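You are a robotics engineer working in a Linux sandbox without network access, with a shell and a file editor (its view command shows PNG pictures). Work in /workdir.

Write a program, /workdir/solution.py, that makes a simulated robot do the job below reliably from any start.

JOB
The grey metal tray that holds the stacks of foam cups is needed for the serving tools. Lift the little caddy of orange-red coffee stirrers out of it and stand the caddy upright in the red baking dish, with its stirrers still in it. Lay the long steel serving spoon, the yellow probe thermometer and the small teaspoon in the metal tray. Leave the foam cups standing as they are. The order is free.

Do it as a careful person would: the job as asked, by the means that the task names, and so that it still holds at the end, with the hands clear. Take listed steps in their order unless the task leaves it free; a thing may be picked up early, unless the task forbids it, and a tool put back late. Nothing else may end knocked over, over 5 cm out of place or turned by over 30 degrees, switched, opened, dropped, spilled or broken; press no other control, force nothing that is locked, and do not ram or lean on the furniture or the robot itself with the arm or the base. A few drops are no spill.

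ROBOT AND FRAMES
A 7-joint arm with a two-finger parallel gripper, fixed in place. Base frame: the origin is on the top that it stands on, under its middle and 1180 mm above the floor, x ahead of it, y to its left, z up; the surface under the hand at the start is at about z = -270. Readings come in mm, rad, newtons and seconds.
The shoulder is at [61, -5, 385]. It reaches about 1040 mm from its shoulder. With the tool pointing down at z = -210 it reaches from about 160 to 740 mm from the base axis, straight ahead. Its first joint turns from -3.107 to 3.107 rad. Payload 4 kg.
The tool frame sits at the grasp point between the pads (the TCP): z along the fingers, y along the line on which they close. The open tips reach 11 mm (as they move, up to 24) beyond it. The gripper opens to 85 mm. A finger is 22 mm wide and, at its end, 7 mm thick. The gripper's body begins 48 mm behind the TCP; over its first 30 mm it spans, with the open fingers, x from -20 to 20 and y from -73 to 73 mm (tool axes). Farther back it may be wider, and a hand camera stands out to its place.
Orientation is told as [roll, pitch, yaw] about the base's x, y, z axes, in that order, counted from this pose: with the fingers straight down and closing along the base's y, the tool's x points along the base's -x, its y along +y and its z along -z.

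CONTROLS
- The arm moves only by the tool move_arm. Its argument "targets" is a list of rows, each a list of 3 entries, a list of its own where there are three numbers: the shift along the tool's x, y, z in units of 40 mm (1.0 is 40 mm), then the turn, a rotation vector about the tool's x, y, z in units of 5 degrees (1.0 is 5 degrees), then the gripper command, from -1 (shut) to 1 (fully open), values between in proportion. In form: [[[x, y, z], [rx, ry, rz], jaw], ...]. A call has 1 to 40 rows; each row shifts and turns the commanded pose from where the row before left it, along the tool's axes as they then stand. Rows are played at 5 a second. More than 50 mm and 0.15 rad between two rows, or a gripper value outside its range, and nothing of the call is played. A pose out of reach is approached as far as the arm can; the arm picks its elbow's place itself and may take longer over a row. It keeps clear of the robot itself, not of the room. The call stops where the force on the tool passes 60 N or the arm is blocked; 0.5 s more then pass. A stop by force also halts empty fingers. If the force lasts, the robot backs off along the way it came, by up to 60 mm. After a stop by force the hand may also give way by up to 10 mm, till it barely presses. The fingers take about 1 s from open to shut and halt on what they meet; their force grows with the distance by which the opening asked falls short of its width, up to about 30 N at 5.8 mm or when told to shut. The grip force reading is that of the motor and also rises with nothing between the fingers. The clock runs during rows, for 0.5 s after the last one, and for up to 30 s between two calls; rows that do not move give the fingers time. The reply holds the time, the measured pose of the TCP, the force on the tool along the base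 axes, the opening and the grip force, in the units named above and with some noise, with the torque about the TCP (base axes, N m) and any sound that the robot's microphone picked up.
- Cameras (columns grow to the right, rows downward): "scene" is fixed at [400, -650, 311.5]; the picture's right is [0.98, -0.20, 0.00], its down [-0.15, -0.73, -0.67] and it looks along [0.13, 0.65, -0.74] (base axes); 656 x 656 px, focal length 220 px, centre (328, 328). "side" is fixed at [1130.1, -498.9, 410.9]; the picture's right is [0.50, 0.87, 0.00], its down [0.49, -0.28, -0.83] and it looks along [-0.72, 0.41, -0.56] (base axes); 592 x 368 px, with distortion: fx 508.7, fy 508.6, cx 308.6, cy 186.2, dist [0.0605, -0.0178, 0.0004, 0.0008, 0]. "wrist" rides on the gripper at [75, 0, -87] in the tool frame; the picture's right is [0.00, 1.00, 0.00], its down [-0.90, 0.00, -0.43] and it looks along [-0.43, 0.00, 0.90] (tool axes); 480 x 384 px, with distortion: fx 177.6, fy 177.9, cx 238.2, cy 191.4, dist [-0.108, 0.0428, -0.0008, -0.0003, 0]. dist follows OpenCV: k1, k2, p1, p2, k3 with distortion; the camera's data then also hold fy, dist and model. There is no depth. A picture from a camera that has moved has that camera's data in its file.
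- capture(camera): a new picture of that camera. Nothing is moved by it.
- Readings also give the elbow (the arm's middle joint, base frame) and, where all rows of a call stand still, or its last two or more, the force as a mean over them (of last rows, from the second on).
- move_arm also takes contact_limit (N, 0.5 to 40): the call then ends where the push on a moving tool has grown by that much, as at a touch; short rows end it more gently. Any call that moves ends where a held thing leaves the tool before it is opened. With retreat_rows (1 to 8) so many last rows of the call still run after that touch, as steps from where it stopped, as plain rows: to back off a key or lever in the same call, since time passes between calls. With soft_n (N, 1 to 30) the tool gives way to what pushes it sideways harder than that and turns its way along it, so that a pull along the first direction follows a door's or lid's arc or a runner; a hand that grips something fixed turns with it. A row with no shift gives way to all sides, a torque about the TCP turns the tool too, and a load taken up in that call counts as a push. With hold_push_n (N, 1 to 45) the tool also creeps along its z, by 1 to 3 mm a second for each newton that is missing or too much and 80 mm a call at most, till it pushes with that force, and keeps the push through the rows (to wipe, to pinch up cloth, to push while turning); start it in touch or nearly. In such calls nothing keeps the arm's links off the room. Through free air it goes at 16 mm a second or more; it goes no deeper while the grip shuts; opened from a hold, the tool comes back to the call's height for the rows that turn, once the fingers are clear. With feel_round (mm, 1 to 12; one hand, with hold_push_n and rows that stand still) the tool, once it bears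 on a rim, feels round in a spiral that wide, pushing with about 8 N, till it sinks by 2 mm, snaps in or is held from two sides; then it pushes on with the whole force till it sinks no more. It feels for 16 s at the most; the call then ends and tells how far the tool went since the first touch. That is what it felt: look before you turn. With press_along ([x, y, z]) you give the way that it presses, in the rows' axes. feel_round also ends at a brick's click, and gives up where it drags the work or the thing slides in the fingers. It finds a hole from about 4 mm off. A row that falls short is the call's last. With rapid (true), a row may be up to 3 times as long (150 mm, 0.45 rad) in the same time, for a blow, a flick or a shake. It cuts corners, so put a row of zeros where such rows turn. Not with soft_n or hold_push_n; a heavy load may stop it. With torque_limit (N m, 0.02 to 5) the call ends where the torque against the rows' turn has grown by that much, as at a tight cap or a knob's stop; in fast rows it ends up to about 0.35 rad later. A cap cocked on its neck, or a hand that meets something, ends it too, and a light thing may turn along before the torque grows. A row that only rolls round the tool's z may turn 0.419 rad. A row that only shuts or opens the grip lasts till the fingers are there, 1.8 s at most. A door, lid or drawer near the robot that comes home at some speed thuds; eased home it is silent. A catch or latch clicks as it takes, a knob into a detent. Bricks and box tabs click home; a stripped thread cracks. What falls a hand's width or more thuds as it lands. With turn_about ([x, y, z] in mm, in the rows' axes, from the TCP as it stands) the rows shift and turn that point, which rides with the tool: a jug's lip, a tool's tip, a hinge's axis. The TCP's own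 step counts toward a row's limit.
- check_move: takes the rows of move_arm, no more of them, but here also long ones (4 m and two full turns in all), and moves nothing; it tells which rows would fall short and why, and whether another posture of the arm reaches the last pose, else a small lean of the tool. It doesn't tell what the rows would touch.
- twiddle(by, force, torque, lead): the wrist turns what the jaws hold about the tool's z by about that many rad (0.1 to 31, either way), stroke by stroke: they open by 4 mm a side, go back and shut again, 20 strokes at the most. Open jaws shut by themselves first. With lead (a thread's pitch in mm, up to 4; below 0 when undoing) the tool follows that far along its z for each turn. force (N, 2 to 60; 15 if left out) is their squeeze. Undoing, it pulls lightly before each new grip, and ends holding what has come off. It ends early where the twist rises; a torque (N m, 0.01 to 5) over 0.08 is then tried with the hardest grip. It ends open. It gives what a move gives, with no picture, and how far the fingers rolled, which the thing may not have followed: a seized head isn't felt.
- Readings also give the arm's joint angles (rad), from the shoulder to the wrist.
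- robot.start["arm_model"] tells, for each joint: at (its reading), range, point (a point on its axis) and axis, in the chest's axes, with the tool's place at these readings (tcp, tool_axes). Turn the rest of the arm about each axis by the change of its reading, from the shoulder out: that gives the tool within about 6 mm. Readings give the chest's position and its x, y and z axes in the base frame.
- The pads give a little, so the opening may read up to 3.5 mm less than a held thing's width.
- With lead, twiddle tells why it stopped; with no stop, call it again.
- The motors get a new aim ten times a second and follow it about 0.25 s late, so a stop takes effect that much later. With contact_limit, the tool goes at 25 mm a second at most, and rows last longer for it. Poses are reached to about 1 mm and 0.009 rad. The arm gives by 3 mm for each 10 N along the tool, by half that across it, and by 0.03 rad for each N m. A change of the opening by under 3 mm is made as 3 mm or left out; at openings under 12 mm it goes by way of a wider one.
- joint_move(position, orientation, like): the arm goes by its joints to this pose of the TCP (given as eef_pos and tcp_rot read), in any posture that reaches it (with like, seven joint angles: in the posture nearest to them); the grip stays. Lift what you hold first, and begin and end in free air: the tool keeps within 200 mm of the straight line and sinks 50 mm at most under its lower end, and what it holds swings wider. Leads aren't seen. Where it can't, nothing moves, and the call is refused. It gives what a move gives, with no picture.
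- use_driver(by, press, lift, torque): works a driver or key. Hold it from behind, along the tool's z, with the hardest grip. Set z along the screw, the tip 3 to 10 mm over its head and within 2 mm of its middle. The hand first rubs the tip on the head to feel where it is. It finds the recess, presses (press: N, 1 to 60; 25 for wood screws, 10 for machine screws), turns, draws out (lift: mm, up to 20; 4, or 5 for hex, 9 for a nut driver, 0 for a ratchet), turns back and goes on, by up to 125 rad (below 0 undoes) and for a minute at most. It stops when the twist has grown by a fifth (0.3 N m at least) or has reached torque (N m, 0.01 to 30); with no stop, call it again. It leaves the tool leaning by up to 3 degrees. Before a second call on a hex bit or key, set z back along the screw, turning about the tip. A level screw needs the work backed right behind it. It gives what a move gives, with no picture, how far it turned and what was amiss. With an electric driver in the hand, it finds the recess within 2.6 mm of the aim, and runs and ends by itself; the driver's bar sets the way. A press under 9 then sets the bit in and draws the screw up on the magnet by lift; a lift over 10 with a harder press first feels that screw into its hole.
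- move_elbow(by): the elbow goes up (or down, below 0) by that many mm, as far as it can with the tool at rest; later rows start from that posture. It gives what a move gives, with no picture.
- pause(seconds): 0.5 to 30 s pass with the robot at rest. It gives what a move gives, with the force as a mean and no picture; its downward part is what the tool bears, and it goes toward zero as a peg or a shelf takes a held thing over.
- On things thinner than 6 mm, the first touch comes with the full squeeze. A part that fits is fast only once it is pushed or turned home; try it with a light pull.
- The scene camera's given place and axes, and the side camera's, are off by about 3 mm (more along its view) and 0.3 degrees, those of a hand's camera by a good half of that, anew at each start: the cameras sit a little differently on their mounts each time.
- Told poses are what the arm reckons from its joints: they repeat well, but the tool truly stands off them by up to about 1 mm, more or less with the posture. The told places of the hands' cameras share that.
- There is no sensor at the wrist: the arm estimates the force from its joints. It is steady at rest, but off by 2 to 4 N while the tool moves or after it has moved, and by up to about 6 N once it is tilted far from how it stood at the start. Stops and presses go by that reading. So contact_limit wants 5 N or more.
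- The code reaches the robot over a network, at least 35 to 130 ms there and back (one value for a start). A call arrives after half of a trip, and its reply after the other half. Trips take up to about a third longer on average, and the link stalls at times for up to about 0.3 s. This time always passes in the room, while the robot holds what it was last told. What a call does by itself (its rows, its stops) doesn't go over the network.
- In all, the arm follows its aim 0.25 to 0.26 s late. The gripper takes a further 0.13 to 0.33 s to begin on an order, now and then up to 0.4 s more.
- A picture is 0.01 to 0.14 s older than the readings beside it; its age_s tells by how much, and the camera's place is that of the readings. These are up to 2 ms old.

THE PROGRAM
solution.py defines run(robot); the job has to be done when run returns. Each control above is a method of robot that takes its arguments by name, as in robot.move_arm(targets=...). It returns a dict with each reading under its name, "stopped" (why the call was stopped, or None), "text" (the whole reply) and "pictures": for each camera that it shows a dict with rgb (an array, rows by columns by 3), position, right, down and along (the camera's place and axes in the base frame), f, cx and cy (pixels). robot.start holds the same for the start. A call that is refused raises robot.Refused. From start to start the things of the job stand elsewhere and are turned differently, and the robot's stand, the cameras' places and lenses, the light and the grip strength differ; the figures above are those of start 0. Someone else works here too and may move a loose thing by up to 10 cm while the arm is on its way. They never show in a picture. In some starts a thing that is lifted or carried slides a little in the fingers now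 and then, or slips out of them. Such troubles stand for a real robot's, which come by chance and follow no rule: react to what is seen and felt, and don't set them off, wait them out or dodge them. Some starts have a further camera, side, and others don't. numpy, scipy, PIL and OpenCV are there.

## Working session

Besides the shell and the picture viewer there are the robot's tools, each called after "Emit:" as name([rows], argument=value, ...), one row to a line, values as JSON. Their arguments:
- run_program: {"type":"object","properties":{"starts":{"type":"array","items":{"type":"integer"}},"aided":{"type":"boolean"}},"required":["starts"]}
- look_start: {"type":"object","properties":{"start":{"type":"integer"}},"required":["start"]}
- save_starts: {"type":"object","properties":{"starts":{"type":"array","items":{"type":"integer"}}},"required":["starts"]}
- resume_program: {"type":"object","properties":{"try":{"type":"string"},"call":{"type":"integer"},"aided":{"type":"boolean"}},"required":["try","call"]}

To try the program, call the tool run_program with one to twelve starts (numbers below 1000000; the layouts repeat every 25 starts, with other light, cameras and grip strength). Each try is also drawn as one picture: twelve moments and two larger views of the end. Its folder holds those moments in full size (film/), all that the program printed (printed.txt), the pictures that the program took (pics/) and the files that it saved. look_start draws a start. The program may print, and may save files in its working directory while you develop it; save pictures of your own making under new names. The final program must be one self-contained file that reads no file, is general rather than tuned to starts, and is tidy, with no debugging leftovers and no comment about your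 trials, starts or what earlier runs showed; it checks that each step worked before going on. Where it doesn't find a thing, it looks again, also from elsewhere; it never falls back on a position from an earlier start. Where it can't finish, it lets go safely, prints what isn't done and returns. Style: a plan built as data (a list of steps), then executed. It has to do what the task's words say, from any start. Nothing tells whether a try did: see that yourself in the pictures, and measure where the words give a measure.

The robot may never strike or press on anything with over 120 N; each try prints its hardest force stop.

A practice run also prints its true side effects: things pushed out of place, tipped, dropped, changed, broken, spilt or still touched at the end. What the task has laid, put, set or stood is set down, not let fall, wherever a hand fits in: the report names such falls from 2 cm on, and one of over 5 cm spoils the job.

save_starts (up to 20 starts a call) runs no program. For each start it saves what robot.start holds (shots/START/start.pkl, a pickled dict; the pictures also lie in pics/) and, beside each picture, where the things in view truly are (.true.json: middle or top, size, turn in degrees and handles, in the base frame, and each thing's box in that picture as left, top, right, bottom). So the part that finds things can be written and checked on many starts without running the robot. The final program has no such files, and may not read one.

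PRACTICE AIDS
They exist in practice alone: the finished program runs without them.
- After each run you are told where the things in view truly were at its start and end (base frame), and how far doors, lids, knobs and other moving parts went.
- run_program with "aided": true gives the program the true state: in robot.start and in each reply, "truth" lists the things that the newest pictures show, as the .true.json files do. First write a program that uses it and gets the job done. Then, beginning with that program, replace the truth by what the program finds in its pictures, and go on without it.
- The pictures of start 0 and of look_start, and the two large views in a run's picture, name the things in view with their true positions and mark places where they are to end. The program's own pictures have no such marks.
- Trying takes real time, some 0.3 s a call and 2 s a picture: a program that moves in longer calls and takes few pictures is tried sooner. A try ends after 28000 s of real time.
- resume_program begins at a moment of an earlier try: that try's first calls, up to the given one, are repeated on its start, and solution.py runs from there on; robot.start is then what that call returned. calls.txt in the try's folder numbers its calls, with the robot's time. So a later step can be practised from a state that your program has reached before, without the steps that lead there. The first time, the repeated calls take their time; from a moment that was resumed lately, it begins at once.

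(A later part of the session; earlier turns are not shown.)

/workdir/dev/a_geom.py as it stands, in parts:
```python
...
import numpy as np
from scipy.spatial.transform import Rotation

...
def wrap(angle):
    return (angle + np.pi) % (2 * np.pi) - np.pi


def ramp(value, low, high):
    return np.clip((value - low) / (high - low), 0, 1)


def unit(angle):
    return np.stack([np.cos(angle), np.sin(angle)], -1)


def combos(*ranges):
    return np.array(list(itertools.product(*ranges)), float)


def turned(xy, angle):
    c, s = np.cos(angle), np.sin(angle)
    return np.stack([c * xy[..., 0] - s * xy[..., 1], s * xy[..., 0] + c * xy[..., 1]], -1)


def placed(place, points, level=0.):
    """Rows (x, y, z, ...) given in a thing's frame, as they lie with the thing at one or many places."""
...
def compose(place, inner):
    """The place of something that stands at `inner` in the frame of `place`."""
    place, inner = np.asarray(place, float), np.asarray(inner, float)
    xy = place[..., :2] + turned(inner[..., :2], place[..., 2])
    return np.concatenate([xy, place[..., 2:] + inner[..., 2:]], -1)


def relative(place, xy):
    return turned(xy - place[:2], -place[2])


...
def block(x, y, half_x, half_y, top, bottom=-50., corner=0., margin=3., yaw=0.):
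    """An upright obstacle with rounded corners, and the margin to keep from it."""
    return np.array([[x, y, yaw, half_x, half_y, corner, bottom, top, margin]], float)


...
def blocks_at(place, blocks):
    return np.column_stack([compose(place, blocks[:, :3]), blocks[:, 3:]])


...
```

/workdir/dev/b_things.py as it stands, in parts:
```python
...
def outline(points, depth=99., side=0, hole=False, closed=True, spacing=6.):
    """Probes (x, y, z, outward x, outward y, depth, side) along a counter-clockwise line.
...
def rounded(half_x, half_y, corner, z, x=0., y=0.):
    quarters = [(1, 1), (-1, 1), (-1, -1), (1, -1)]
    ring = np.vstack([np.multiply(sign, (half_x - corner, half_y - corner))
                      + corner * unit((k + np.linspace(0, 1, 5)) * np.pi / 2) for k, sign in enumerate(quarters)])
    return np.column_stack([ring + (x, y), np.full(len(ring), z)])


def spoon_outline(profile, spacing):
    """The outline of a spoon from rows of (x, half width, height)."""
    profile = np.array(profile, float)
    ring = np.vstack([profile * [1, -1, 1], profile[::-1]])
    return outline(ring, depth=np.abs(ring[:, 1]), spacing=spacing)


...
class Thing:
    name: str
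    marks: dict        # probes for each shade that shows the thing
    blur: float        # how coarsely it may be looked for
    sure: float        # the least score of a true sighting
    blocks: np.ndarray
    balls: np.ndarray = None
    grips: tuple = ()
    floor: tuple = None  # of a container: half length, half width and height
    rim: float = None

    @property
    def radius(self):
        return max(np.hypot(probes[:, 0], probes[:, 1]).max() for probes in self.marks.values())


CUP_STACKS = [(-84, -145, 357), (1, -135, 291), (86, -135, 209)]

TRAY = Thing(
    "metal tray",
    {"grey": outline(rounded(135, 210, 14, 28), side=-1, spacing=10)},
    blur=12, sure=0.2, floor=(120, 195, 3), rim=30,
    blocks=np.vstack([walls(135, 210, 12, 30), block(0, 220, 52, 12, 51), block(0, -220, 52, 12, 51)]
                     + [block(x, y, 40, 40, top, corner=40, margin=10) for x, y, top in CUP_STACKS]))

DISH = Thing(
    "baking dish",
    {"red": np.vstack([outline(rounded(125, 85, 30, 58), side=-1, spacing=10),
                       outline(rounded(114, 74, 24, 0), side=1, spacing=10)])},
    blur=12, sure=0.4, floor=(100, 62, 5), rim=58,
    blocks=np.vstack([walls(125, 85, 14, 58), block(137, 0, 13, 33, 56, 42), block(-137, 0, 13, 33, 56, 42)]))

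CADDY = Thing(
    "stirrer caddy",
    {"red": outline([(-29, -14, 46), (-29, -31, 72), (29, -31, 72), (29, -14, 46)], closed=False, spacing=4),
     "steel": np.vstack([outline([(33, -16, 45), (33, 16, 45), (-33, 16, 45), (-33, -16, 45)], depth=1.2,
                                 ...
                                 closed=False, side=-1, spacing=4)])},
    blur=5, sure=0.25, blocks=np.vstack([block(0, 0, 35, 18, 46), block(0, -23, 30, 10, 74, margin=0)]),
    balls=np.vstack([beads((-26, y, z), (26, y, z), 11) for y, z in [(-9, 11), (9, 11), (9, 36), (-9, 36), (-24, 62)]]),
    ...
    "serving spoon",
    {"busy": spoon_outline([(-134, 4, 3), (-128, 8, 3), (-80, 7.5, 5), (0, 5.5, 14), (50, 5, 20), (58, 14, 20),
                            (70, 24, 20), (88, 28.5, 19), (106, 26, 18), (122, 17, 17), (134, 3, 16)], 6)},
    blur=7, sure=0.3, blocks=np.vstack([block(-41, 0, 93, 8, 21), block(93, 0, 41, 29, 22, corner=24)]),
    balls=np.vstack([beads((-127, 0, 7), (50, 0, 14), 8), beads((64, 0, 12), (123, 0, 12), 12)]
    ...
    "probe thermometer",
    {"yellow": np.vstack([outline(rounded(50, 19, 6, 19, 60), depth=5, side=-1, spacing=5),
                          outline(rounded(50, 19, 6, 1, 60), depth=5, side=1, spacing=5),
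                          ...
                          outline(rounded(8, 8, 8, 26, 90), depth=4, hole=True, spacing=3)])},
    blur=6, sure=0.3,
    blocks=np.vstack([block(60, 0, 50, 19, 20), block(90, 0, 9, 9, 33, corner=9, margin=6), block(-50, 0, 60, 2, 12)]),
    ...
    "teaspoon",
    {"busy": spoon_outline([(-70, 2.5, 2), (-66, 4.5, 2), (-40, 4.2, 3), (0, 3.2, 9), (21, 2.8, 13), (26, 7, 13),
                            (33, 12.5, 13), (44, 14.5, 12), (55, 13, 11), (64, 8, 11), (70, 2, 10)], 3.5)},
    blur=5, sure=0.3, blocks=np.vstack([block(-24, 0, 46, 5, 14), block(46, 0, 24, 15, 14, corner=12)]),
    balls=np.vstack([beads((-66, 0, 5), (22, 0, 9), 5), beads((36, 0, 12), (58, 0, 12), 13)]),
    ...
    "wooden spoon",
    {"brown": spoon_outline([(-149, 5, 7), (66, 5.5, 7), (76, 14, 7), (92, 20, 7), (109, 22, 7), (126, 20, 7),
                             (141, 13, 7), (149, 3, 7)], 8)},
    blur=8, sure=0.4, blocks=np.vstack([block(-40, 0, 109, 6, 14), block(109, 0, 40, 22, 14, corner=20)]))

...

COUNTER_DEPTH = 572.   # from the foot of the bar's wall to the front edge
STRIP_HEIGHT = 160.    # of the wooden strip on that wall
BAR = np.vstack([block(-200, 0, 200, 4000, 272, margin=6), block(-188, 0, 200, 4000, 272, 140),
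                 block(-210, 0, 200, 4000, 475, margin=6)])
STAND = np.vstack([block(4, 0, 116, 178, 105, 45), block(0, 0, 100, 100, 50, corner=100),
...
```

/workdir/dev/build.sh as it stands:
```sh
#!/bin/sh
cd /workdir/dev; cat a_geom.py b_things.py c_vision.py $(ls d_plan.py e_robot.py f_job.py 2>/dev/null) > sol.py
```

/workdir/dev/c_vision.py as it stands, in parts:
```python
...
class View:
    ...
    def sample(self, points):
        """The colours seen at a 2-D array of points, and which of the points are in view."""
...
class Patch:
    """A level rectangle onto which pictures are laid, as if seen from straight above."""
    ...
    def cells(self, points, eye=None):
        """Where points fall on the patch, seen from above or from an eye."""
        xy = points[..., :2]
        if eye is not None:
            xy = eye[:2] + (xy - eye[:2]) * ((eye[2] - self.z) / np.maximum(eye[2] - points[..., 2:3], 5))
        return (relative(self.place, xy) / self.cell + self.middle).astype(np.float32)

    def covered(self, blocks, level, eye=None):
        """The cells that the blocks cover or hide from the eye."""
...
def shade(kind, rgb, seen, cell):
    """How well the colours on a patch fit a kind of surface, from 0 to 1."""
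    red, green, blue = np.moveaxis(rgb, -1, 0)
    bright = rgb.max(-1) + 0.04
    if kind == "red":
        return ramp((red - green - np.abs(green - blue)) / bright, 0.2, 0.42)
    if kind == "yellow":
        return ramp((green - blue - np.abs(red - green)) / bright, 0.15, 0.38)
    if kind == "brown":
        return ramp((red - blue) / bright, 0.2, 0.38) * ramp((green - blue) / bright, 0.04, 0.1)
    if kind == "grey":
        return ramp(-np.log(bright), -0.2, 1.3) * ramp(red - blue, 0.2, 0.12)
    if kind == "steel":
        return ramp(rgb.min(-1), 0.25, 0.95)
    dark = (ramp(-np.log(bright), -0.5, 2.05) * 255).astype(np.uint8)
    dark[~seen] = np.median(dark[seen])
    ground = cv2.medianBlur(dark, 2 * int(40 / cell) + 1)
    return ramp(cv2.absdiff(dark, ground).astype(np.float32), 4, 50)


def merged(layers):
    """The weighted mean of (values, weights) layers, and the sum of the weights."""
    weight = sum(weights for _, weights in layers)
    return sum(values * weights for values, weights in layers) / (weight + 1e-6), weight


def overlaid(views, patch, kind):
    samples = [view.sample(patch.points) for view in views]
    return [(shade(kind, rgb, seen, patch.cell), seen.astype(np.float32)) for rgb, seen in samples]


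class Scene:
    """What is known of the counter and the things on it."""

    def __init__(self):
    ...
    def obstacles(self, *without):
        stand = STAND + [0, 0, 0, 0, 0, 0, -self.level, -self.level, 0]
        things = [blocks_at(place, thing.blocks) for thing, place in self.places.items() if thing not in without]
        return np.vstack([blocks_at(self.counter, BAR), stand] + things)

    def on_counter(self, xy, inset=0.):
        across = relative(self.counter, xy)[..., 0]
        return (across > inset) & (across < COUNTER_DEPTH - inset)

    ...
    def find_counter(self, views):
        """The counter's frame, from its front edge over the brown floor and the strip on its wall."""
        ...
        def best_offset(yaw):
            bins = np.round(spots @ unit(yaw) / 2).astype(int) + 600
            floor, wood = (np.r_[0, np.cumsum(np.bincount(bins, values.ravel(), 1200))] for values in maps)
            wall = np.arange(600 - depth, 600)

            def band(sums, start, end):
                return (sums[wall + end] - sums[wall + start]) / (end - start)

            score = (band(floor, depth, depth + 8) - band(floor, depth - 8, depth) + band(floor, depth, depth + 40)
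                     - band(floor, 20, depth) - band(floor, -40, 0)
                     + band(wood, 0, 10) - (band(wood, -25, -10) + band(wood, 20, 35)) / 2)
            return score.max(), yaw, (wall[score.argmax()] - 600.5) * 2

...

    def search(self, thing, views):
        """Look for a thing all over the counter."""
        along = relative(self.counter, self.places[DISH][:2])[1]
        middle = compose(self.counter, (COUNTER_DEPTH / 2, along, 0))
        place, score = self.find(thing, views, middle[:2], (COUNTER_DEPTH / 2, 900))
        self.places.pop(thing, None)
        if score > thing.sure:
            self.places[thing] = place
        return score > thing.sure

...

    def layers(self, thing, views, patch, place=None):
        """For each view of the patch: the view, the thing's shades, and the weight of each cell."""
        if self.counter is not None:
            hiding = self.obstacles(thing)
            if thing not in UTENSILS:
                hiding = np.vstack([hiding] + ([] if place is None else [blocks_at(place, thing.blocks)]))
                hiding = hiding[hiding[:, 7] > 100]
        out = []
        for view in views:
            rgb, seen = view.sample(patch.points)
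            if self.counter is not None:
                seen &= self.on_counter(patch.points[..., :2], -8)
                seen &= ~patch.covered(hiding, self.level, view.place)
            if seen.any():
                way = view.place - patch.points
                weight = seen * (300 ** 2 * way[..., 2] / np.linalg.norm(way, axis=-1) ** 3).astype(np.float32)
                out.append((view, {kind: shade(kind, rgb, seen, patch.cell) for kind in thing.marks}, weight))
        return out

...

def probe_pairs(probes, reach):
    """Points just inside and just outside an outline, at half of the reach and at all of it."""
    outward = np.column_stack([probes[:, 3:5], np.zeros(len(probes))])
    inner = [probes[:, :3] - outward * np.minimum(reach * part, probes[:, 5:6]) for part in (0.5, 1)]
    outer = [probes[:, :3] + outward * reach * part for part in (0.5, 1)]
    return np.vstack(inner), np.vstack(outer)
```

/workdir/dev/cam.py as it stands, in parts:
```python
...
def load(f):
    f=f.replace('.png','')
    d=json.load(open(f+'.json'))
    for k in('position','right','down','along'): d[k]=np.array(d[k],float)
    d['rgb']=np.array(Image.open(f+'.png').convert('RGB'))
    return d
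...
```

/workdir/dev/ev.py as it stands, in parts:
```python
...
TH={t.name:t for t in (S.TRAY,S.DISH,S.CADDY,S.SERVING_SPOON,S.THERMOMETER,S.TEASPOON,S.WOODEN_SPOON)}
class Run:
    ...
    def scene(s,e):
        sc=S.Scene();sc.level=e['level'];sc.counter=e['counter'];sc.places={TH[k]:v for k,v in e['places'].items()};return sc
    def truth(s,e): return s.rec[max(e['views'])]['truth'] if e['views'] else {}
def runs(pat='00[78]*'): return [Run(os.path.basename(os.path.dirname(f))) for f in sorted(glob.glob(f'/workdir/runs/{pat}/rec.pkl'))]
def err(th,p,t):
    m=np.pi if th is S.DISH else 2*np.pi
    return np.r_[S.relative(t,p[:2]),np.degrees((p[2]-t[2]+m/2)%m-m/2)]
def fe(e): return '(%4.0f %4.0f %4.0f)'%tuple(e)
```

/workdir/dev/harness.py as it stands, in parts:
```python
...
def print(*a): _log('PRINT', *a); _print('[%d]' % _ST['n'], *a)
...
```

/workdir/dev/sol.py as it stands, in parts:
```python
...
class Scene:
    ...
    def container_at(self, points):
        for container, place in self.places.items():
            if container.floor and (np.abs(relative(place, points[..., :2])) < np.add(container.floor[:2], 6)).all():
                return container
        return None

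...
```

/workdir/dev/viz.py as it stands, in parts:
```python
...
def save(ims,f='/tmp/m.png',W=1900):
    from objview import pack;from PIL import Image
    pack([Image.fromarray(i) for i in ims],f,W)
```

```bash
cd /workdir/dev; python3 - <<'E'
s=open('b_things.py').read()
s=s.replace('''def spoon_outline(profile, spacing):
    """The outline of a spoon from rows of (x, half width, height)."""
    profile = np.array(profile, float)
    ring = np.vstack([profile * [1, -1, 1], profile[::-1]])
    return outline(ring, depth=np.abs(ring[:, 1]), spacing=spacing)
''','''def spoon_marks(kind, profile, neck, spacing):
    """The marks of a spoon's handle and bowl, from rows of (x, half width, height)."""
    profile = np.array(profile, float)
    ring = np.vstack([profile * [1, -1, 1], profile[::-1]])
    probes = outline(ring, depth=np.abs(ring[:, 1]), spacing=spacing)
    probes[:, :2] += probes[:, 3:5] * GROW
    probes[:, 5] += GROW
    return (kind, probes[probes[:, 0] < neck]), (kind, probes[probes[:, 0] >= neck])
GROW = 2.5
''')
s=s.replace("marks: dict        # probes for each shade that shows the thing","marks: tuple       # the parts that show it: a kind of shade, and probes along its border")
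s=s.replace("for probes in self.marks.values())","for _, probes in self.marks)")
s=s.replace('''{"grey": outline(rounded(135, 210, 14, 28), side=-1, spacing=10)},''','''(("grey", outline(rounded(135, 210, 14, 28), side=-1, spacing=10)),),''')
s=s.replace('''{"red": np.vstack([outline(rounded(125, 85, 30, 58), side=-1, spacing=10),
                       outline(rounded(114, 74, 24, 0), side=1, spacing=10)])},''','''(("red", np.vstack([outline(rounded(125, 85, 30, 58), side=-1, spacing=10),
                        outline(rounded(114, 74, 24, 0), side=1, spacing=10)])),),''')
a=s.index('    {"red": outline([(-29');b=s.index('    blur=5, sure=0.25')
s=s[:a]+'''    (("orange", outline([(-29, -14, 46), (-29, -31, 72), (29, -31, 72), (29, -14, 46)], closed=False, spacing=4)),
     ("steel", np.vstack([outline([(33, -16, 45), (33, 16, 45), (-33, 16, 45), (-33, -16, 45)], depth=1.2,
                                  closed=False, hole=True, spacing=4),
                          outline([(35, -18, 45), (35, 18, 45), (-35, 18, 45), (-35, -18, 45)], depth=1.2,
                                  closed=False, side=-1, spacing=4)]))),
'''+s[b:]
a=s.index('    {"busy": spoon_outline([(-134');b=s.index('    blur=7, sure=0.3')
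s=s[:a]+'''    spoon_marks("busy", [(-134, 4, 3), (-128, 8, 3), (-80, 7.5, 5), (0, 5.5, 14), (50, 5, 20), (58, 14, 20),
                         (70, 24, 20), (88, 28.5, 19), (106, 26, 18), (122, 17, 17), (134, 3, 16)], 52, 6),
'''+s[b:]
a=s.index('    {"yellow"');b=s.index('    blur=6, sure=0.3')
s=s[:a]+'''    (("yellow", np.vstack([outline(rounded(50, 19, 6, 19, 60), depth=5, side=-1, spacing=5),
                           outline(rounded(50, 19, 6, 1, 60), depth=5, side=1, spacing=5)])),
     ("yellow", np.vstack([outline(rounded(22.5, 10, 1, 20, 50.5), depth=4, hole=True, spacing=5),
                           outline(rounded(8, 8, 8, 26, 90), depth=4, hole=True, spacing=3)]))),
'''+s[b:]
a=s.index('    {"busy": spoon_outline([(-70');b=s.index('    blur=5, sure=0.3, blocks=np.vstack([block(-24')
s=s[:a]+'''    spoon_marks("busy", [(-70, 2.5, 2), (-66, 4.5, 2), (-40, 4.2, 3), (0, 3.2, 9), (21, 2.8, 13), (26, 7, 13),
                         (33, 12.5, 13), (44, 14.5, 12), (55, 13, 11), (64, 8, 11), (70, 2, 10)], 22, 3.5),
'''+s[b:]
a=s.index('    {"brown"');b=s.index('    blur=8, sure=0.4')
s=s[:a]+'''    spoon_marks("brown", [(-149, 5, 7), (66, 5.5, 7), (76, 14, 7), (92, 20, 7), (109, 22, 7), (126, 20, 7),
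                          (141, 13, 7), (149, 3, 7)], 68, 8),
'''+s[b:]
s=s.replace('''COUNTER_DEPTH = 572.   # from the foot of the bar's wall to the front edge
STRIP_HEIGHT = 160.    # of the wooden strip on that wall
BAR = np.vstack([block(-200, 0, 200, 4000, 272, margin=6), block(-188, 0, 200, 4000, 272, 140),
                 block(-210, 0, 200, 4000, 475, margin=6)])''','''TILE = 108
COUNTER_DEPTH = 583.   # from the joint at the foot of the bar's wall to the front edge
STRIP_HEIGHT = 160.    # of the wooden strip on that wall
BAR = np.vstack([block(-192, 0, 200, 4000, 272, margin=6), block(-180, 0, 200, 4000, 272, 140),
                 block(-202, 0, 200, 4000, 475, margin=6)])''')
open('b_things.py','w').write(s)

s=open('c_vision.py').read()
a=s.index('    if kind == "red":');b=s.index('def merged')
s=s[:a]+'''    if kind == "red":
        return ramp((red - green - np.abs(green - blue)) / bright, 0.2, 0.42)
    if kind == "orange":
        return ramp(red - 1.2 * green, 0.05, 0.7)
    if kind == "yellow":
        return ramp((green - blue - np.abs(red - green)) / bright, 0.15, 0.38)
    if kind == "brown":
        return ramp((red - blue) / bright, 0.2, 0.38) * ramp((green - blue) / bright, 0.04, 0.1)
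    if kind == "grey":
        return ramp(-np.log(bright), -0.2, 1.3) * ramp(red - blue, 0.2, 0.12)
    if kind == "steel":
        return ramp(rgb.min(-1), 0.25, 0.95)
    smooth = cv2.GaussianBlur(np.log(rgb + P['off']), (0, 0), P['sig'] / cell)
    spread = cv2.morphologyEx(smooth, cv2.MORPH_GRADIENT, disc(P['rad'], cell)).max(-1)
    return ramp(spread - P['med'] * np.median(spread[seen]), 0, P['top'])


P = dict(off=0.15, sig=1., rad=2.2, med=1.3, top=0.25, grow=5, joint=5, eps=0.1, shrink=0.15, last=0.8)


def disc(radius, cell):
    return cv2.getStructuringElement(cv2.MORPH_ELLIPSE, (2 * max(round(radius / cell), 1) + 1,) * 2)


def agreed(parts):
    """One score from those of a thing's parts: it is high only where all of them are."""
    return np.prod([np.maximum(part, 0) + P['eps'] for part in parts], 0) ** (1 / len(parts)) - P['eps']


'''+s[b:]
s=s.replace("+ band(wood, 0, 10) - (band(wood, -25, -10) + band(wood, 20, 35)) / 2)","+ band(wood, 4, 14) - (band(wood, -21, -6) + band(wood, 24, 39)) / 2)")
s=s.replace('''    def search(self''','''    @property
    def middle(self):
        """The middle of the counter's depth, abreast of the dish."""
        return compose(self.counter, (COUNTER_DEPTH / 2, relative(self.counter, self.places[DISH][:2])[1], 0))

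    def find_joints(self, views):
        """Set the counter's frame exactly, on a crossing of the joints between its tiles."""
        patch = Patch(self.middle, (COUNTER_DEPTH / 2 - 25, 600), 2, self.level)
        busy, weight = merged([(shade("busy", rgb, seen, 2), weight)
                               for _, rgb, seen, weight in self.samples(views, patch, self.obstacles())])

        def crossing(frame):
            bins = np.round(relative(frame, patch.points[..., :2])).astype(int).reshape(-1, 2).T % TILE
            combs = [np.divide(*[gaussian_filter1d(np.bincount(row, values.ravel(), TILE), 2, mode="wrap")
                                 for values in (busy * weight, weight + 1e-6)]) for row in bins]
            shift = (np.argmax(combs, 1) + TILE / 2) % TILE - TILE / 2
            return np.max(combs, 1).sum(), tuple(compose(frame, (*shift, 0)))

        pivot = self.middle
        frames = [compose(pivot + (0, 0, turn), (-COUNTER_DEPTH / 2, 0, 0)) for turn in np.linspace(-0.02, 0.02, 21)]
        self.counter = np.array(max(map(crossing, frames))[1])

    def search(self''')
s=s.replace('''        along = relative(self.counter, self.places[DISH][:2])[1]
        middle = compose(self.counter, (COUNTER_DEPTH / 2, along, 0))
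        place, score = self.find(thing, views, middle[:2], (COUNTER_DEPTH / 2, 900))''','''        place, score = self.find(thing, views, self.middle[:2], (COUNTER_DEPTH / 2, 900))''')
a=s.index('    def layers(');b=s.index('def probe_pairs')
s=s[:a]+'''    def samples(self, views, patch, hiding, joints=False):
        """For each view that shows the patch: the view, its colours, the cells that count, and their weights."""
        for view in views:
            rgb, seen = view.sample(patch.points)
            way = view.place - patch.points
            distance = np.linalg.norm(way, axis=-1)
            if self.counter is not None:
                ground = patch.points[..., :2] - way[..., :2] * (patch.z - self.level) / way[..., 2:]
                seen &= ~patch.covered(hiding, self.level, view.place)
                seen &= self.on_counter(ground, 0 if joints else -30)
                seen = cv2.erode(seen.astype(np.uint8), disc(P['grow'], patch.cell)) > 0
                if joints:
                    off = np.abs((relative(self.counter, ground) + TILE / 2) % TILE - TILE / 2).min(-1)
                    tiled = ~patch.covered(self.floors(), self.level, view.place)
                    seen &= ~(tiled & (off < P['joint'] + distance / view.lens[0, 0]))
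            if seen.any():
                yield view, rgb, seen, (seen * 300 ** 2 * way[..., 2] / distance ** 3).astype(np.float32)

    def floors(self):
        return [blocks_at(place, block(0, 0, thing.floor[0] + 12, thing.floor[1] + 12, 3))[0]
                for thing, place in self.places.items() if thing.floor]

    def layers(self, thing, views, patch, place=None):
        """For each view of the patch: the view, the thing's shades, and the weight of each cell."""
        kinds = {kind for kind, _ in thing.marks}
        hiding = None if self.counter is None else self.obstacles(thing)
        if thing.floor and hiding is not None:
            hiding = np.vstack([hiding] + ([] if place is None else [blocks_at(place, thing.blocks)]))
            hiding = hiding[hiding[:, 7] > 100]
        return [(view, {kind: shade(kind, rgb, seen, patch.cell) for kind in kinds}, weight)
                for view, rgb, seen, weight in self.samples(views, patch, hiding, "busy" in kinds)]

    def guesses(self, thing, views, around, half):
        """The likeliest places for a thing within a rectangle."""
        cell = thing.blur / 2.5
        height = np.mean([probes[:, 2].mean() for _, probes in thing.marks])
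        patch = Patch((*around, 0 if self.counter is None else self.counter[2]), np.add(half, thing.radius), cell,
                      self.level + height)
        layers = self.layers(thing, views, patch)
        if not layers:
            return []
        maps = {kind: merged([(shades[kind], weight) for _, shades, weight in layers])[0].astype(np.float32)
                for kind in layers[0][1]}
        size = int(thing.radius / cell) + 6
        peaks = []
        for yaw in np.linspace(-np.pi, np.pi, int(np.clip(8 * thing.radius / thing.blur, 48, 120)), endpoint=False):
            parts = []
            for kind, probes in thing.marks:
                stencil = np.zeros((2 * size + 1, 2 * size + 1), np.float32)
                for points, sign in zip(probe_pairs(probes, 1.3 * thing.blur), (1, -1)):
                    column, row = np.round(turned(points[:, :2], yaw) / cell + size).astype(int).T
                    np.add.at(stencil, (row, column), sign / len(points))
                parts.append(cv2.filter2D(maps[kind], -1, cv2.GaussianBlur(stencil, (0, 0), 1),
                                          borderType=cv2.BORDER_CONSTANT))
            match = agreed(parts)
            for _ in range(2):
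                _, score, _, (column, row) = cv2.minMaxLoc(match)
                peaks.append((score, np.r_[patch.points[row, column, :2], patch.place[2] + yaw]))
                cv2.circle(match, (column, row), size, 0, -1)
        guesses = []
        for _, place in sorted(peaks, key=lambda peak: -peak[0]):
            if all(np.hypot(*(place - other)[:2]) > 4 * thing.blur or abs(wrap(place[2] - other[2])) > 0.4
                   for other in guesses) and len(guesses) < 6:
                guesses.append(place)
        return guesses

    def find(self, thing, views, around, half):
        """The best place for a thing within a rectangle, and its score."""
        fits = [self.fit(thing, views, place)[:2] for place in self.guesses(thing, views, around, half)]
        return max(fits, key=lambda found: found[1], default=(np.r_[around, 0], 0.))

    def fit(self, thing, views, place, with_height=False):
        """Settle a thing's outline into the views: its place, its score, and how much higher it stands."""
        yaw = 0 if self.counter is None else self.counter[2]
        foot = self.foot(thing, place)
        patch = Patch((*place[:2], yaw), thing.radius + 60, thing.blur / 5, foot + 10)
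        layers = self.layers(thing, views, patch, place)
        state, score = np.r_[place, foot], 0.
        moves = combos(*[(-1, 0, 1)] * 3, (-1, 0, 1) if with_height else (0,)) * [1, 1, 1 / thing.radius, 1]
        for reach, step in thing.blur * np.array([(1.5, 1), (1.1, 0.5), (P['last'], 0.25), (P['last'], 0.1)]):
            for _ in range(6):
                tries = state + moves * step
                scores = self.scores(thing, layers, patch, tries, reach)
                if scores.max() <= scores[len(moves) // 2]:
                    break
                state = tries[scores.argmax()]
            score = scores.max()
        return np.r_[state[:2], wrap(state[2])], float(score), state[3] - foot

    def scores(self, thing, layers, patch, states, reach):
        """For states (x, y, yaw, foot): the contrast across the borders of the thing's parts."""
        parts = []
        for kind, probes in thing.marks:
            pairs = [placed(states[:, :3], points, states[:, 3:]) for points in probe_pairs(probes, reach)]
            outward = np.tile(turned(probes[:, 3:5], states[0, 2]), (2, 1))
            sights = [(0, np.zeros(pairs[0].shape[:2]))]
            for view, shades, weights in layers:
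                inner, outer = (patch.cells(points, view.place) for points in pairs)
                way = view.place - pairs[0][0]
                facing = np.sign((way[:, :2] * outward).sum(1) - 0.2 * way[:, 2])
                weight = np.minimum(*[cv2.remap(weights, at, None, cv2.INTER_NEAREST) for at in (inner, outer)])
                contrast = np.subtract(*[cv2.remap(shades[kind], at, None, cv2.INTER_LINEAR) for at in (inner, outer)])
                sights.append((contrast, weight * (facing * np.tile(probes[:, 6], 2) >= 0)))
            contrast, weight = merged(sights)
            shown = np.minimum(weight * (thing.blur / 2) ** 2, 1)
            parts.append((contrast * shown).mean(1) / (shown.mean(1) + P['shrink']))
        return agreed(parts)


'''+s[b:]
open('c_vision.py','w').write(s)
s=open('a_geom.py').read()
s=s.replace("from scipy.spatial","from scipy.ndimage import gaussian_filter1d\nfrom scipy.spatial")
open('a_geom.py','w').write(s)
E
sh build.sh
cat > prep.py <<'E'
# refit the counter frame of old recordings with the present code
from ev import *
import sys
for R in runs(sys.argv[1]):
    e=[e for e in R.ev if e['op']=='search'][1];sc=R.scene(e);V=[R.view(n) for n in e['views']]
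    sc.find_counter(V);c0=sc.counter.copy();sc.find_joints(V[1:])
    print(R.name,'%.1f %.2f -> %.1f %.2f'%(c0[:2]@S.unit(c0[2]),np.degrees(c0[2]),sc.counter[:2]@S.unit(sc.counter[2]),np.degrees(sc.counter[2])))
    np.save(R.dir+'/counter.npy',sc.counter)
E
sed -i "s|sc.counter=e\['counter'\];|sc.counter=np.load(s.dir+'/counter.npy') if os.path.exists(s.dir+'/counter.npy') else e['counter'];|" ev.py; time python3 prep.py '00[78]*'
```

```text
007_start0 141.9 0.20 -> 145.6 0.09
008_start26 -209.0 90.00 -> -205.0 90.11
008_start29 -206.5 89.80 -> -201.5 89.91
008_start32 142.8 0.00 -> 149.8 0.00
008_start35 -208.5 135.00 -> -205.1 135.23
008_start38 147.7 0.00 -> 148.7 0.11
008_start39 143.2 0.00 -> 152.2 0.00
008_start41 142.4 45.00 -> 148.3 45.11
008_start44 145.5 0.00 -> 145.5 0.00
008_start46 -206.7 135.00 -> -201.9 134.89
008_start49 144.1 0.00 -> 146.1 0.00
real	0m22.826s
user	0m27.800s
sys	0m0.901s
```

```bash
cd /workdir/dev; cat > e1.py <<'E'
# e1.py pattern things ops [k=v ...]
import os;os.environ['OMP_NUM_THREADS']=os.environ['OPENBLAS_NUM_THREADS']='1'
from ev import *
import sys,cv2,collections,multiprocessing as mp
cv2.setNumThreads(1)
pat,names,ops=sys.argv[1],sys.argv[2].split(','),sys.argv[3].split(',');VERB=0
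for kv in sys.argv[4:]:
    k,v=kv.split('=')
    if k=='v': VERB=int(v)
    else: S.P[k]=float(v)
def one(name):
    R=Run(name);out=[]
    for e in R.ev:
        th=TH[e['thing']]
        if e['op'] not in ops or not any(n in th.name for n in names) or not e['views']: continue
        T=R.truth(e).get(th.name)
        if T is None: continue
        sc=R.scene(e);ns=[n for n in e['views'] if th.floor or R.rec[n]['cam']=='wrist'];V=[R.view(n) for n in ns]
        if any(np.hypot(*(R.rec[n]['truth'].get(th.name,T)-T)[:2])>5 for n in ns): continue
        c=None if th.floor else sc.container_at(T)
        if e['op']=='confirm':
            b=sc.places[th]
            if np.hypot(*(b-T)[:2])>12: continue
            p,q,_=sc.fit(th,V,b);f=[sc.fit(th,V,S.compose(b,d)) for d in ((0,45,0.2),(10,-45,0),(50,25,0))]
            f=[(x[1],x[0]) for x in f if np.hypot(*(x[0]-T)[:2])>15]
        else:
            G=sc.guesses(th,V,*((sc.middle[:2],(S.COUNTER_DEPTH/2,900)) if e['op']=='search' else (sc.places[th][:2],130)))
            F=[sc.fit(th,V,g)[:2] for g in G]
            good=lambda p:np.hypot(*err(th,p,T)[:2])<(25 if e['op']=='search' else 14) and (abs(err(th,p,T)[2])<20 or (e['op']=='search' and not th.floor))
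            p,q=max([x for x in F if good(x[0])],key=lambda x:x[1],default=(T,-sc.fit(th,V,T)[1]));f=[(x[1],x[0]) for x in F if not good(x[0])]
        fq,fp=max(f,key=lambda x:x[0],default=(0,T))
        out.append(dict(key=(th.name,e['op'],c.name[-4:] if c else ''),run=name,n=ns[-1],q=q,fq=fq,e=err(th,p,T),fe=err(th,fp,T),fp=fp,p=p))
    return out
if __name__=='__main__':
    rs=[os.path.basename(os.path.dirname(f)) for p in pat.split(',') for f in sorted(glob.glob(f'/workdir/runs/{p}/rec.pkl'))]
    with mp.Pool(2) as pool: A=sum(pool.map(one,rs,1),[])
    pickle.dump(A,open('/tmp/e1.pkl','wb'));D=collections.defaultdict(list)
    for a in A: D[a['key']].append(a)
    for k,L in sorted(D.items()):
        q=np.array([a['q'] for a in L]);f=np.array([a['fq'] for a in L]);E=np.abs([a['e'] for a in L])
        print('%-34s n%3d wrong %d true min %.2f med %.2f | false med %.2f max %.2f | margin %.2f | err max %s'%(' '.join(k),len(L),(q<=f).sum(),q.min(),np.median(q),np.median(f),f.max(),(q-f).min(),fe(E.max(0))))
        for a in sorted(L,key=lambda a:a['q']-a['fq'])[:VERB]: print('      ',a['run'],a['n'],'%.2f'%a['q'],fe(a['e']),'false %.2f'%a['fq'],fe(a['fe']))
E
time python3 e1.py '00[78]*' tray,dish,caddy,serv,tea,therm search,update,confirm v=1
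```

```text
baking dish confirm                n 11 wrong 2 true min 0.37 med 0.51 | false med 0.00 max 0.52 | margin -0.01 | err max (  24    6    4)
       008_start35 26 0.51 (  17   -1    0) false 0.52 (  17   -0    0)
metal tray confirm                 n 30 wrong 5 true min 0.21 med 0.35 | false med 0.26 max 0.45 | margin -0.10 | err max (   8   26    5)
       008_start44 67 0.35 (   1   26   -2) false 0.45 (   2   71   -1)
metal tray search                  n 11 wrong 0 true min 0.22 med 0.25 | false med 0.20 max 0.25 | margin 0.02 | err max (   4   14    1)
       008_start29 15 0.25 (   1   -2   -1) false 0.23 (  -0   -2  179)
metal tray update                  n  1 wrong 0 true min 0.54 med 0.54 | false med 0.46 max 0.46 | margin 0.09 | err max (   3    1    0)
       008_start35 61 0.54 (   3    1    0) false 0.46 (   3   10 -180)
probe thermometer confirm          n 14 wrong 1 true min 0.06 med 0.71 | false med 0.26 max 0.30 | margin -0.01 | err max (  10    8    4)
       008_start26 56 0.06 (  10   -8    4) false 0.07 (   9  -28   -0)
probe thermometer search           n 11 wrong 0 true min 0.25 med 0.36 | false med 0.28 max 0.35 | margin 0.05 | err max (   5    5    5)
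       008_start44 21 0.28 (  -1    1    0) false 0.23 ( 125    3 -179)
probe thermometer update           n 25 wrong 0 true min 0.62 med 0.69 | false med 0.50 max 0.53 | margin 0.15 | err max (   4    3    1)
       008_start26 53 0.68 (   1    2   -1) false 0.53 ( 122    1 -180)
probe thermometer update tray      n 10 wrong 0 true min 0.64 med 0.72 | false med 0.52 max 0.55 | margin 0.17 | err max (   3    3    1)
       008_start44 91 0.64 (  -0    0    0) false 0.47 ( 122    0  180)
serving spoon confirm              n 13 wrong 1 true min 0.21 med 0.38 | false med 0.11 max 0.53 | margin -0.31 | err max (  21    4    7)
       008_start39 62 0.21 ( -19    2    6) false 0.53 (   7   68   17)
serving spoon search               n 11 wrong 0 true min 0.33 med 0.43 | false med 0.28 max 0.38 | margin 0.04 | err max (   8    4    3)
       008_start29 15 0.42 (   3   -1   -1) false 0.38 (-185  340  -73)
serving spoon update               n 14 wrong 3 true min -0.14 med 0.47 | false med 0.29 max 0.49 | margin -0.51 | err max (   8    3    1)
       007_start0 47 -0.14 (   0    0    0) false 0.36 (  33   -1  173)
serving spoon update tray          n 11 wrong 0 true min 0.38 med 0.48 | false med 0.27 max 0.31 | margin 0.09 | err max (  13    7    3)
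       008_start35 71 0.38 ( -13   -3   -2) false 0.29 ( -66    3    6)
stirrer caddy confirm tray         n 12 wrong 0 true min 0.37 med 0.53 | false med 0.06 max 0.20 | margin 0.26 | err max (   3    2    1)
       008_start41 28 0.39 (  -0    0   -0) false 0.13 (  37    1    1)
stirrer caddy search tray          n 11 wrong 0 true min 0.11 med 0.25 | false med 0.02 max 0.11 | margin 0.08 | err max (   5    5    7)
       008_start39 23 0.11 (  -5    5    7) false 0.03 ( -36 -481  179)
stirrer caddy update dish          n 11 wrong 0 true min 0.41 med 0.51 | false med 0.15 max 0.22 | margin 0.20 | err max (   3    3    1)
       008_start44 40 0.41 (   1   -1   -0) false 0.20 (  19  -18  -85)
stirrer caddy update tray          n 12 wrong 0 true min 0.37 med 0.54 | false med 0.20 max 0.22 | margin 0.20 | err max (   2    3    1)
       008_start44 23 0.37 (  -1   -0   -1) false 0.17 (  -5   -7   91)
teaspoon confirm                   n 12 wrong 0 true min 0.13 med 0.30 | false med 0.06 max 0.19 | margin 0.07 | err max (  27    5    6)
       008_start38 99 0.23 ( -27    2   -2) false 0.16 ( -10   39   -5)
teaspoon search                    n 11 wrong 2 true min 0.36 med 0.49 | false med 0.37 max 0.50 | margin -0.04 | err max (   3    6    1)
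       008_start44 21 0.43 (   0   -1   -1) false 0.47 (-109   76  178)
teaspoon update                    n 14 wrong 0 true min 0.49 med 0.56 | false med 0.35 max 0.52 | margin 0.09 | err max (   4    2    2)
       008_start29 71 0.61 (   3   -1   -0) false 0.52 (  -8 -218   24)
teaspoon update tray               n  9 wrong 0 true min 0.50 med 0.57 | false med 0.32 max 0.39 | margin 0.18 | err max (   4    3    1)
       008_start29 87 0.57 (   2   -1    1) false 0.39 ( -58   66 -165)
real	5m22.203s
user	9m42.739s
sys	0m1.294s
```

```bash
cd /workdir/dev; cat > e2.py <<'E'
# e2.py thing op count [cell]: pictures of the worst cases of the last e1 run
from ev import *
import sys,cv2,viz
A=[a for a in pickle.load(open('/tmp/e1.pkl','rb')) if any(k in a['key'][0] for k in sys.argv[1].split(',')) and a['key'][1] in sys.argv[2]]
ims=[];RS={}
for a in sorted(A,key=lambda a:a['q']-a['fq'])[:int(sys.argv[3])]:
    R=RS.get(a['run']) or RS.setdefault(a['run'],Run(a['run']));th=TH[a['key'][0]]
    e=[e for e in R.ev if e['thing']==th.name and e['op']==a['key'][1] and a['n'] in e['views']][0];sc=R.scene(e)
    V=[R.view(n) for n in e['views'] if th.floor or R.rec[n]['cam']=='wrist'];row=[]
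    for p,q in ((a['p'],a['q']),(a['fp'],a['fq'])):
        cell=float(sys.argv[4]) if sys.argv[4:] else 1.5
        P=S.Patch(p,(th.radius+25,th.radius+25 if th.floor else 50),cell,sc.foot(th,p)+(28 if th.floor else 10));L=sc.layers(th,V,P,p)
        if not L: continue
        w=sum(l[2] for l in L)+1e-6;v=max(L,key=lambda l:l[2].mean())[0];rgb=v.sample(P.points)[0];b=sum(l[1][th.marks[0][0]]*l[2] for l in L)/w
        b=np.dstack([b*255]*3);b[w<1e-3]=(0,0,90);im=[np.clip(rgb*220,0,255).astype('u1').copy(),b.astype('u1').copy()]
        for _,pr in th.marks:
            for u,vv in P.cells(S.placed(p,pr[:,:3],sc.foot(th,p)),v.place): cv2.circle(im[1],(int(round(u)),int(round(vv))),0,(0,255,0),-1)
        cv2.putText(im[0],'%s:%d %.2f'%(a['run'][-2:],a['n'],q),(2,10),0,.35,(255,0,255));row.append(np.vstack(im))
    ims.append(np.hstack(row))
viz.save(ims,W=1800)
E
python3 e2.py serv,tea search,update,confirm 20 1.3
```

```text
Traceback (most recent call last):
  File "/workdir/dev/e2.py", line 19, in <module>
    ims.append(np.hstack(row))
               ~~~~~~~~~^^^^^
ValueError: need at least one array to concatenate
```

View /tmp/m.png

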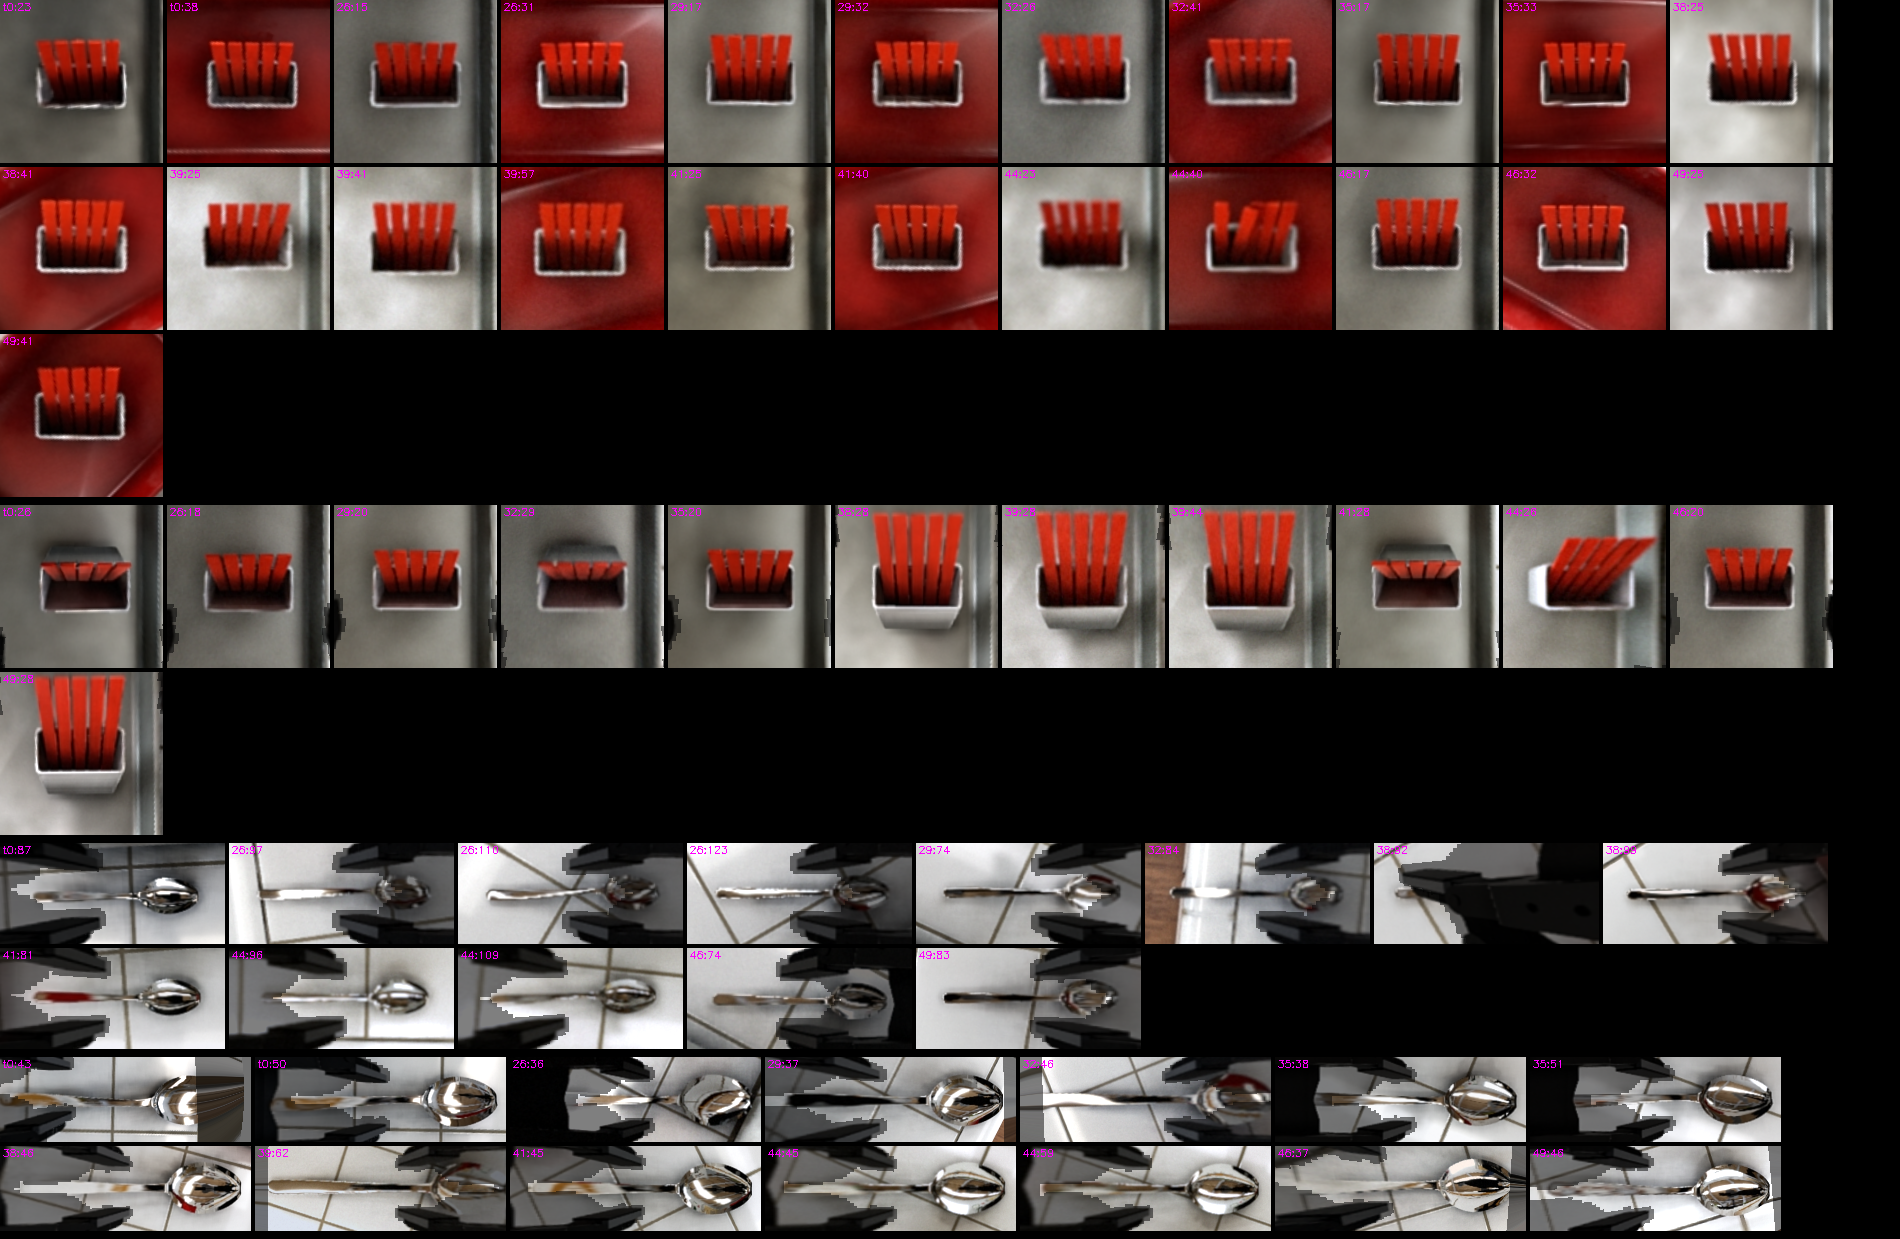

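```bash
cd /workdir/dev; sed -i 's/    ims.append(np.hstack(row))/    if row: ims.append(np.hstack(row))\n    else: print("nothing seen",a["run"],a["n"],a["key"])/' e2.py; rm /tmp/m.png; python3 e2.py serv,tea search,update,confirm 18 1.3
```

```text
nothing seen 008_start38 99 ('teaspoon', 'confirm', '')
```

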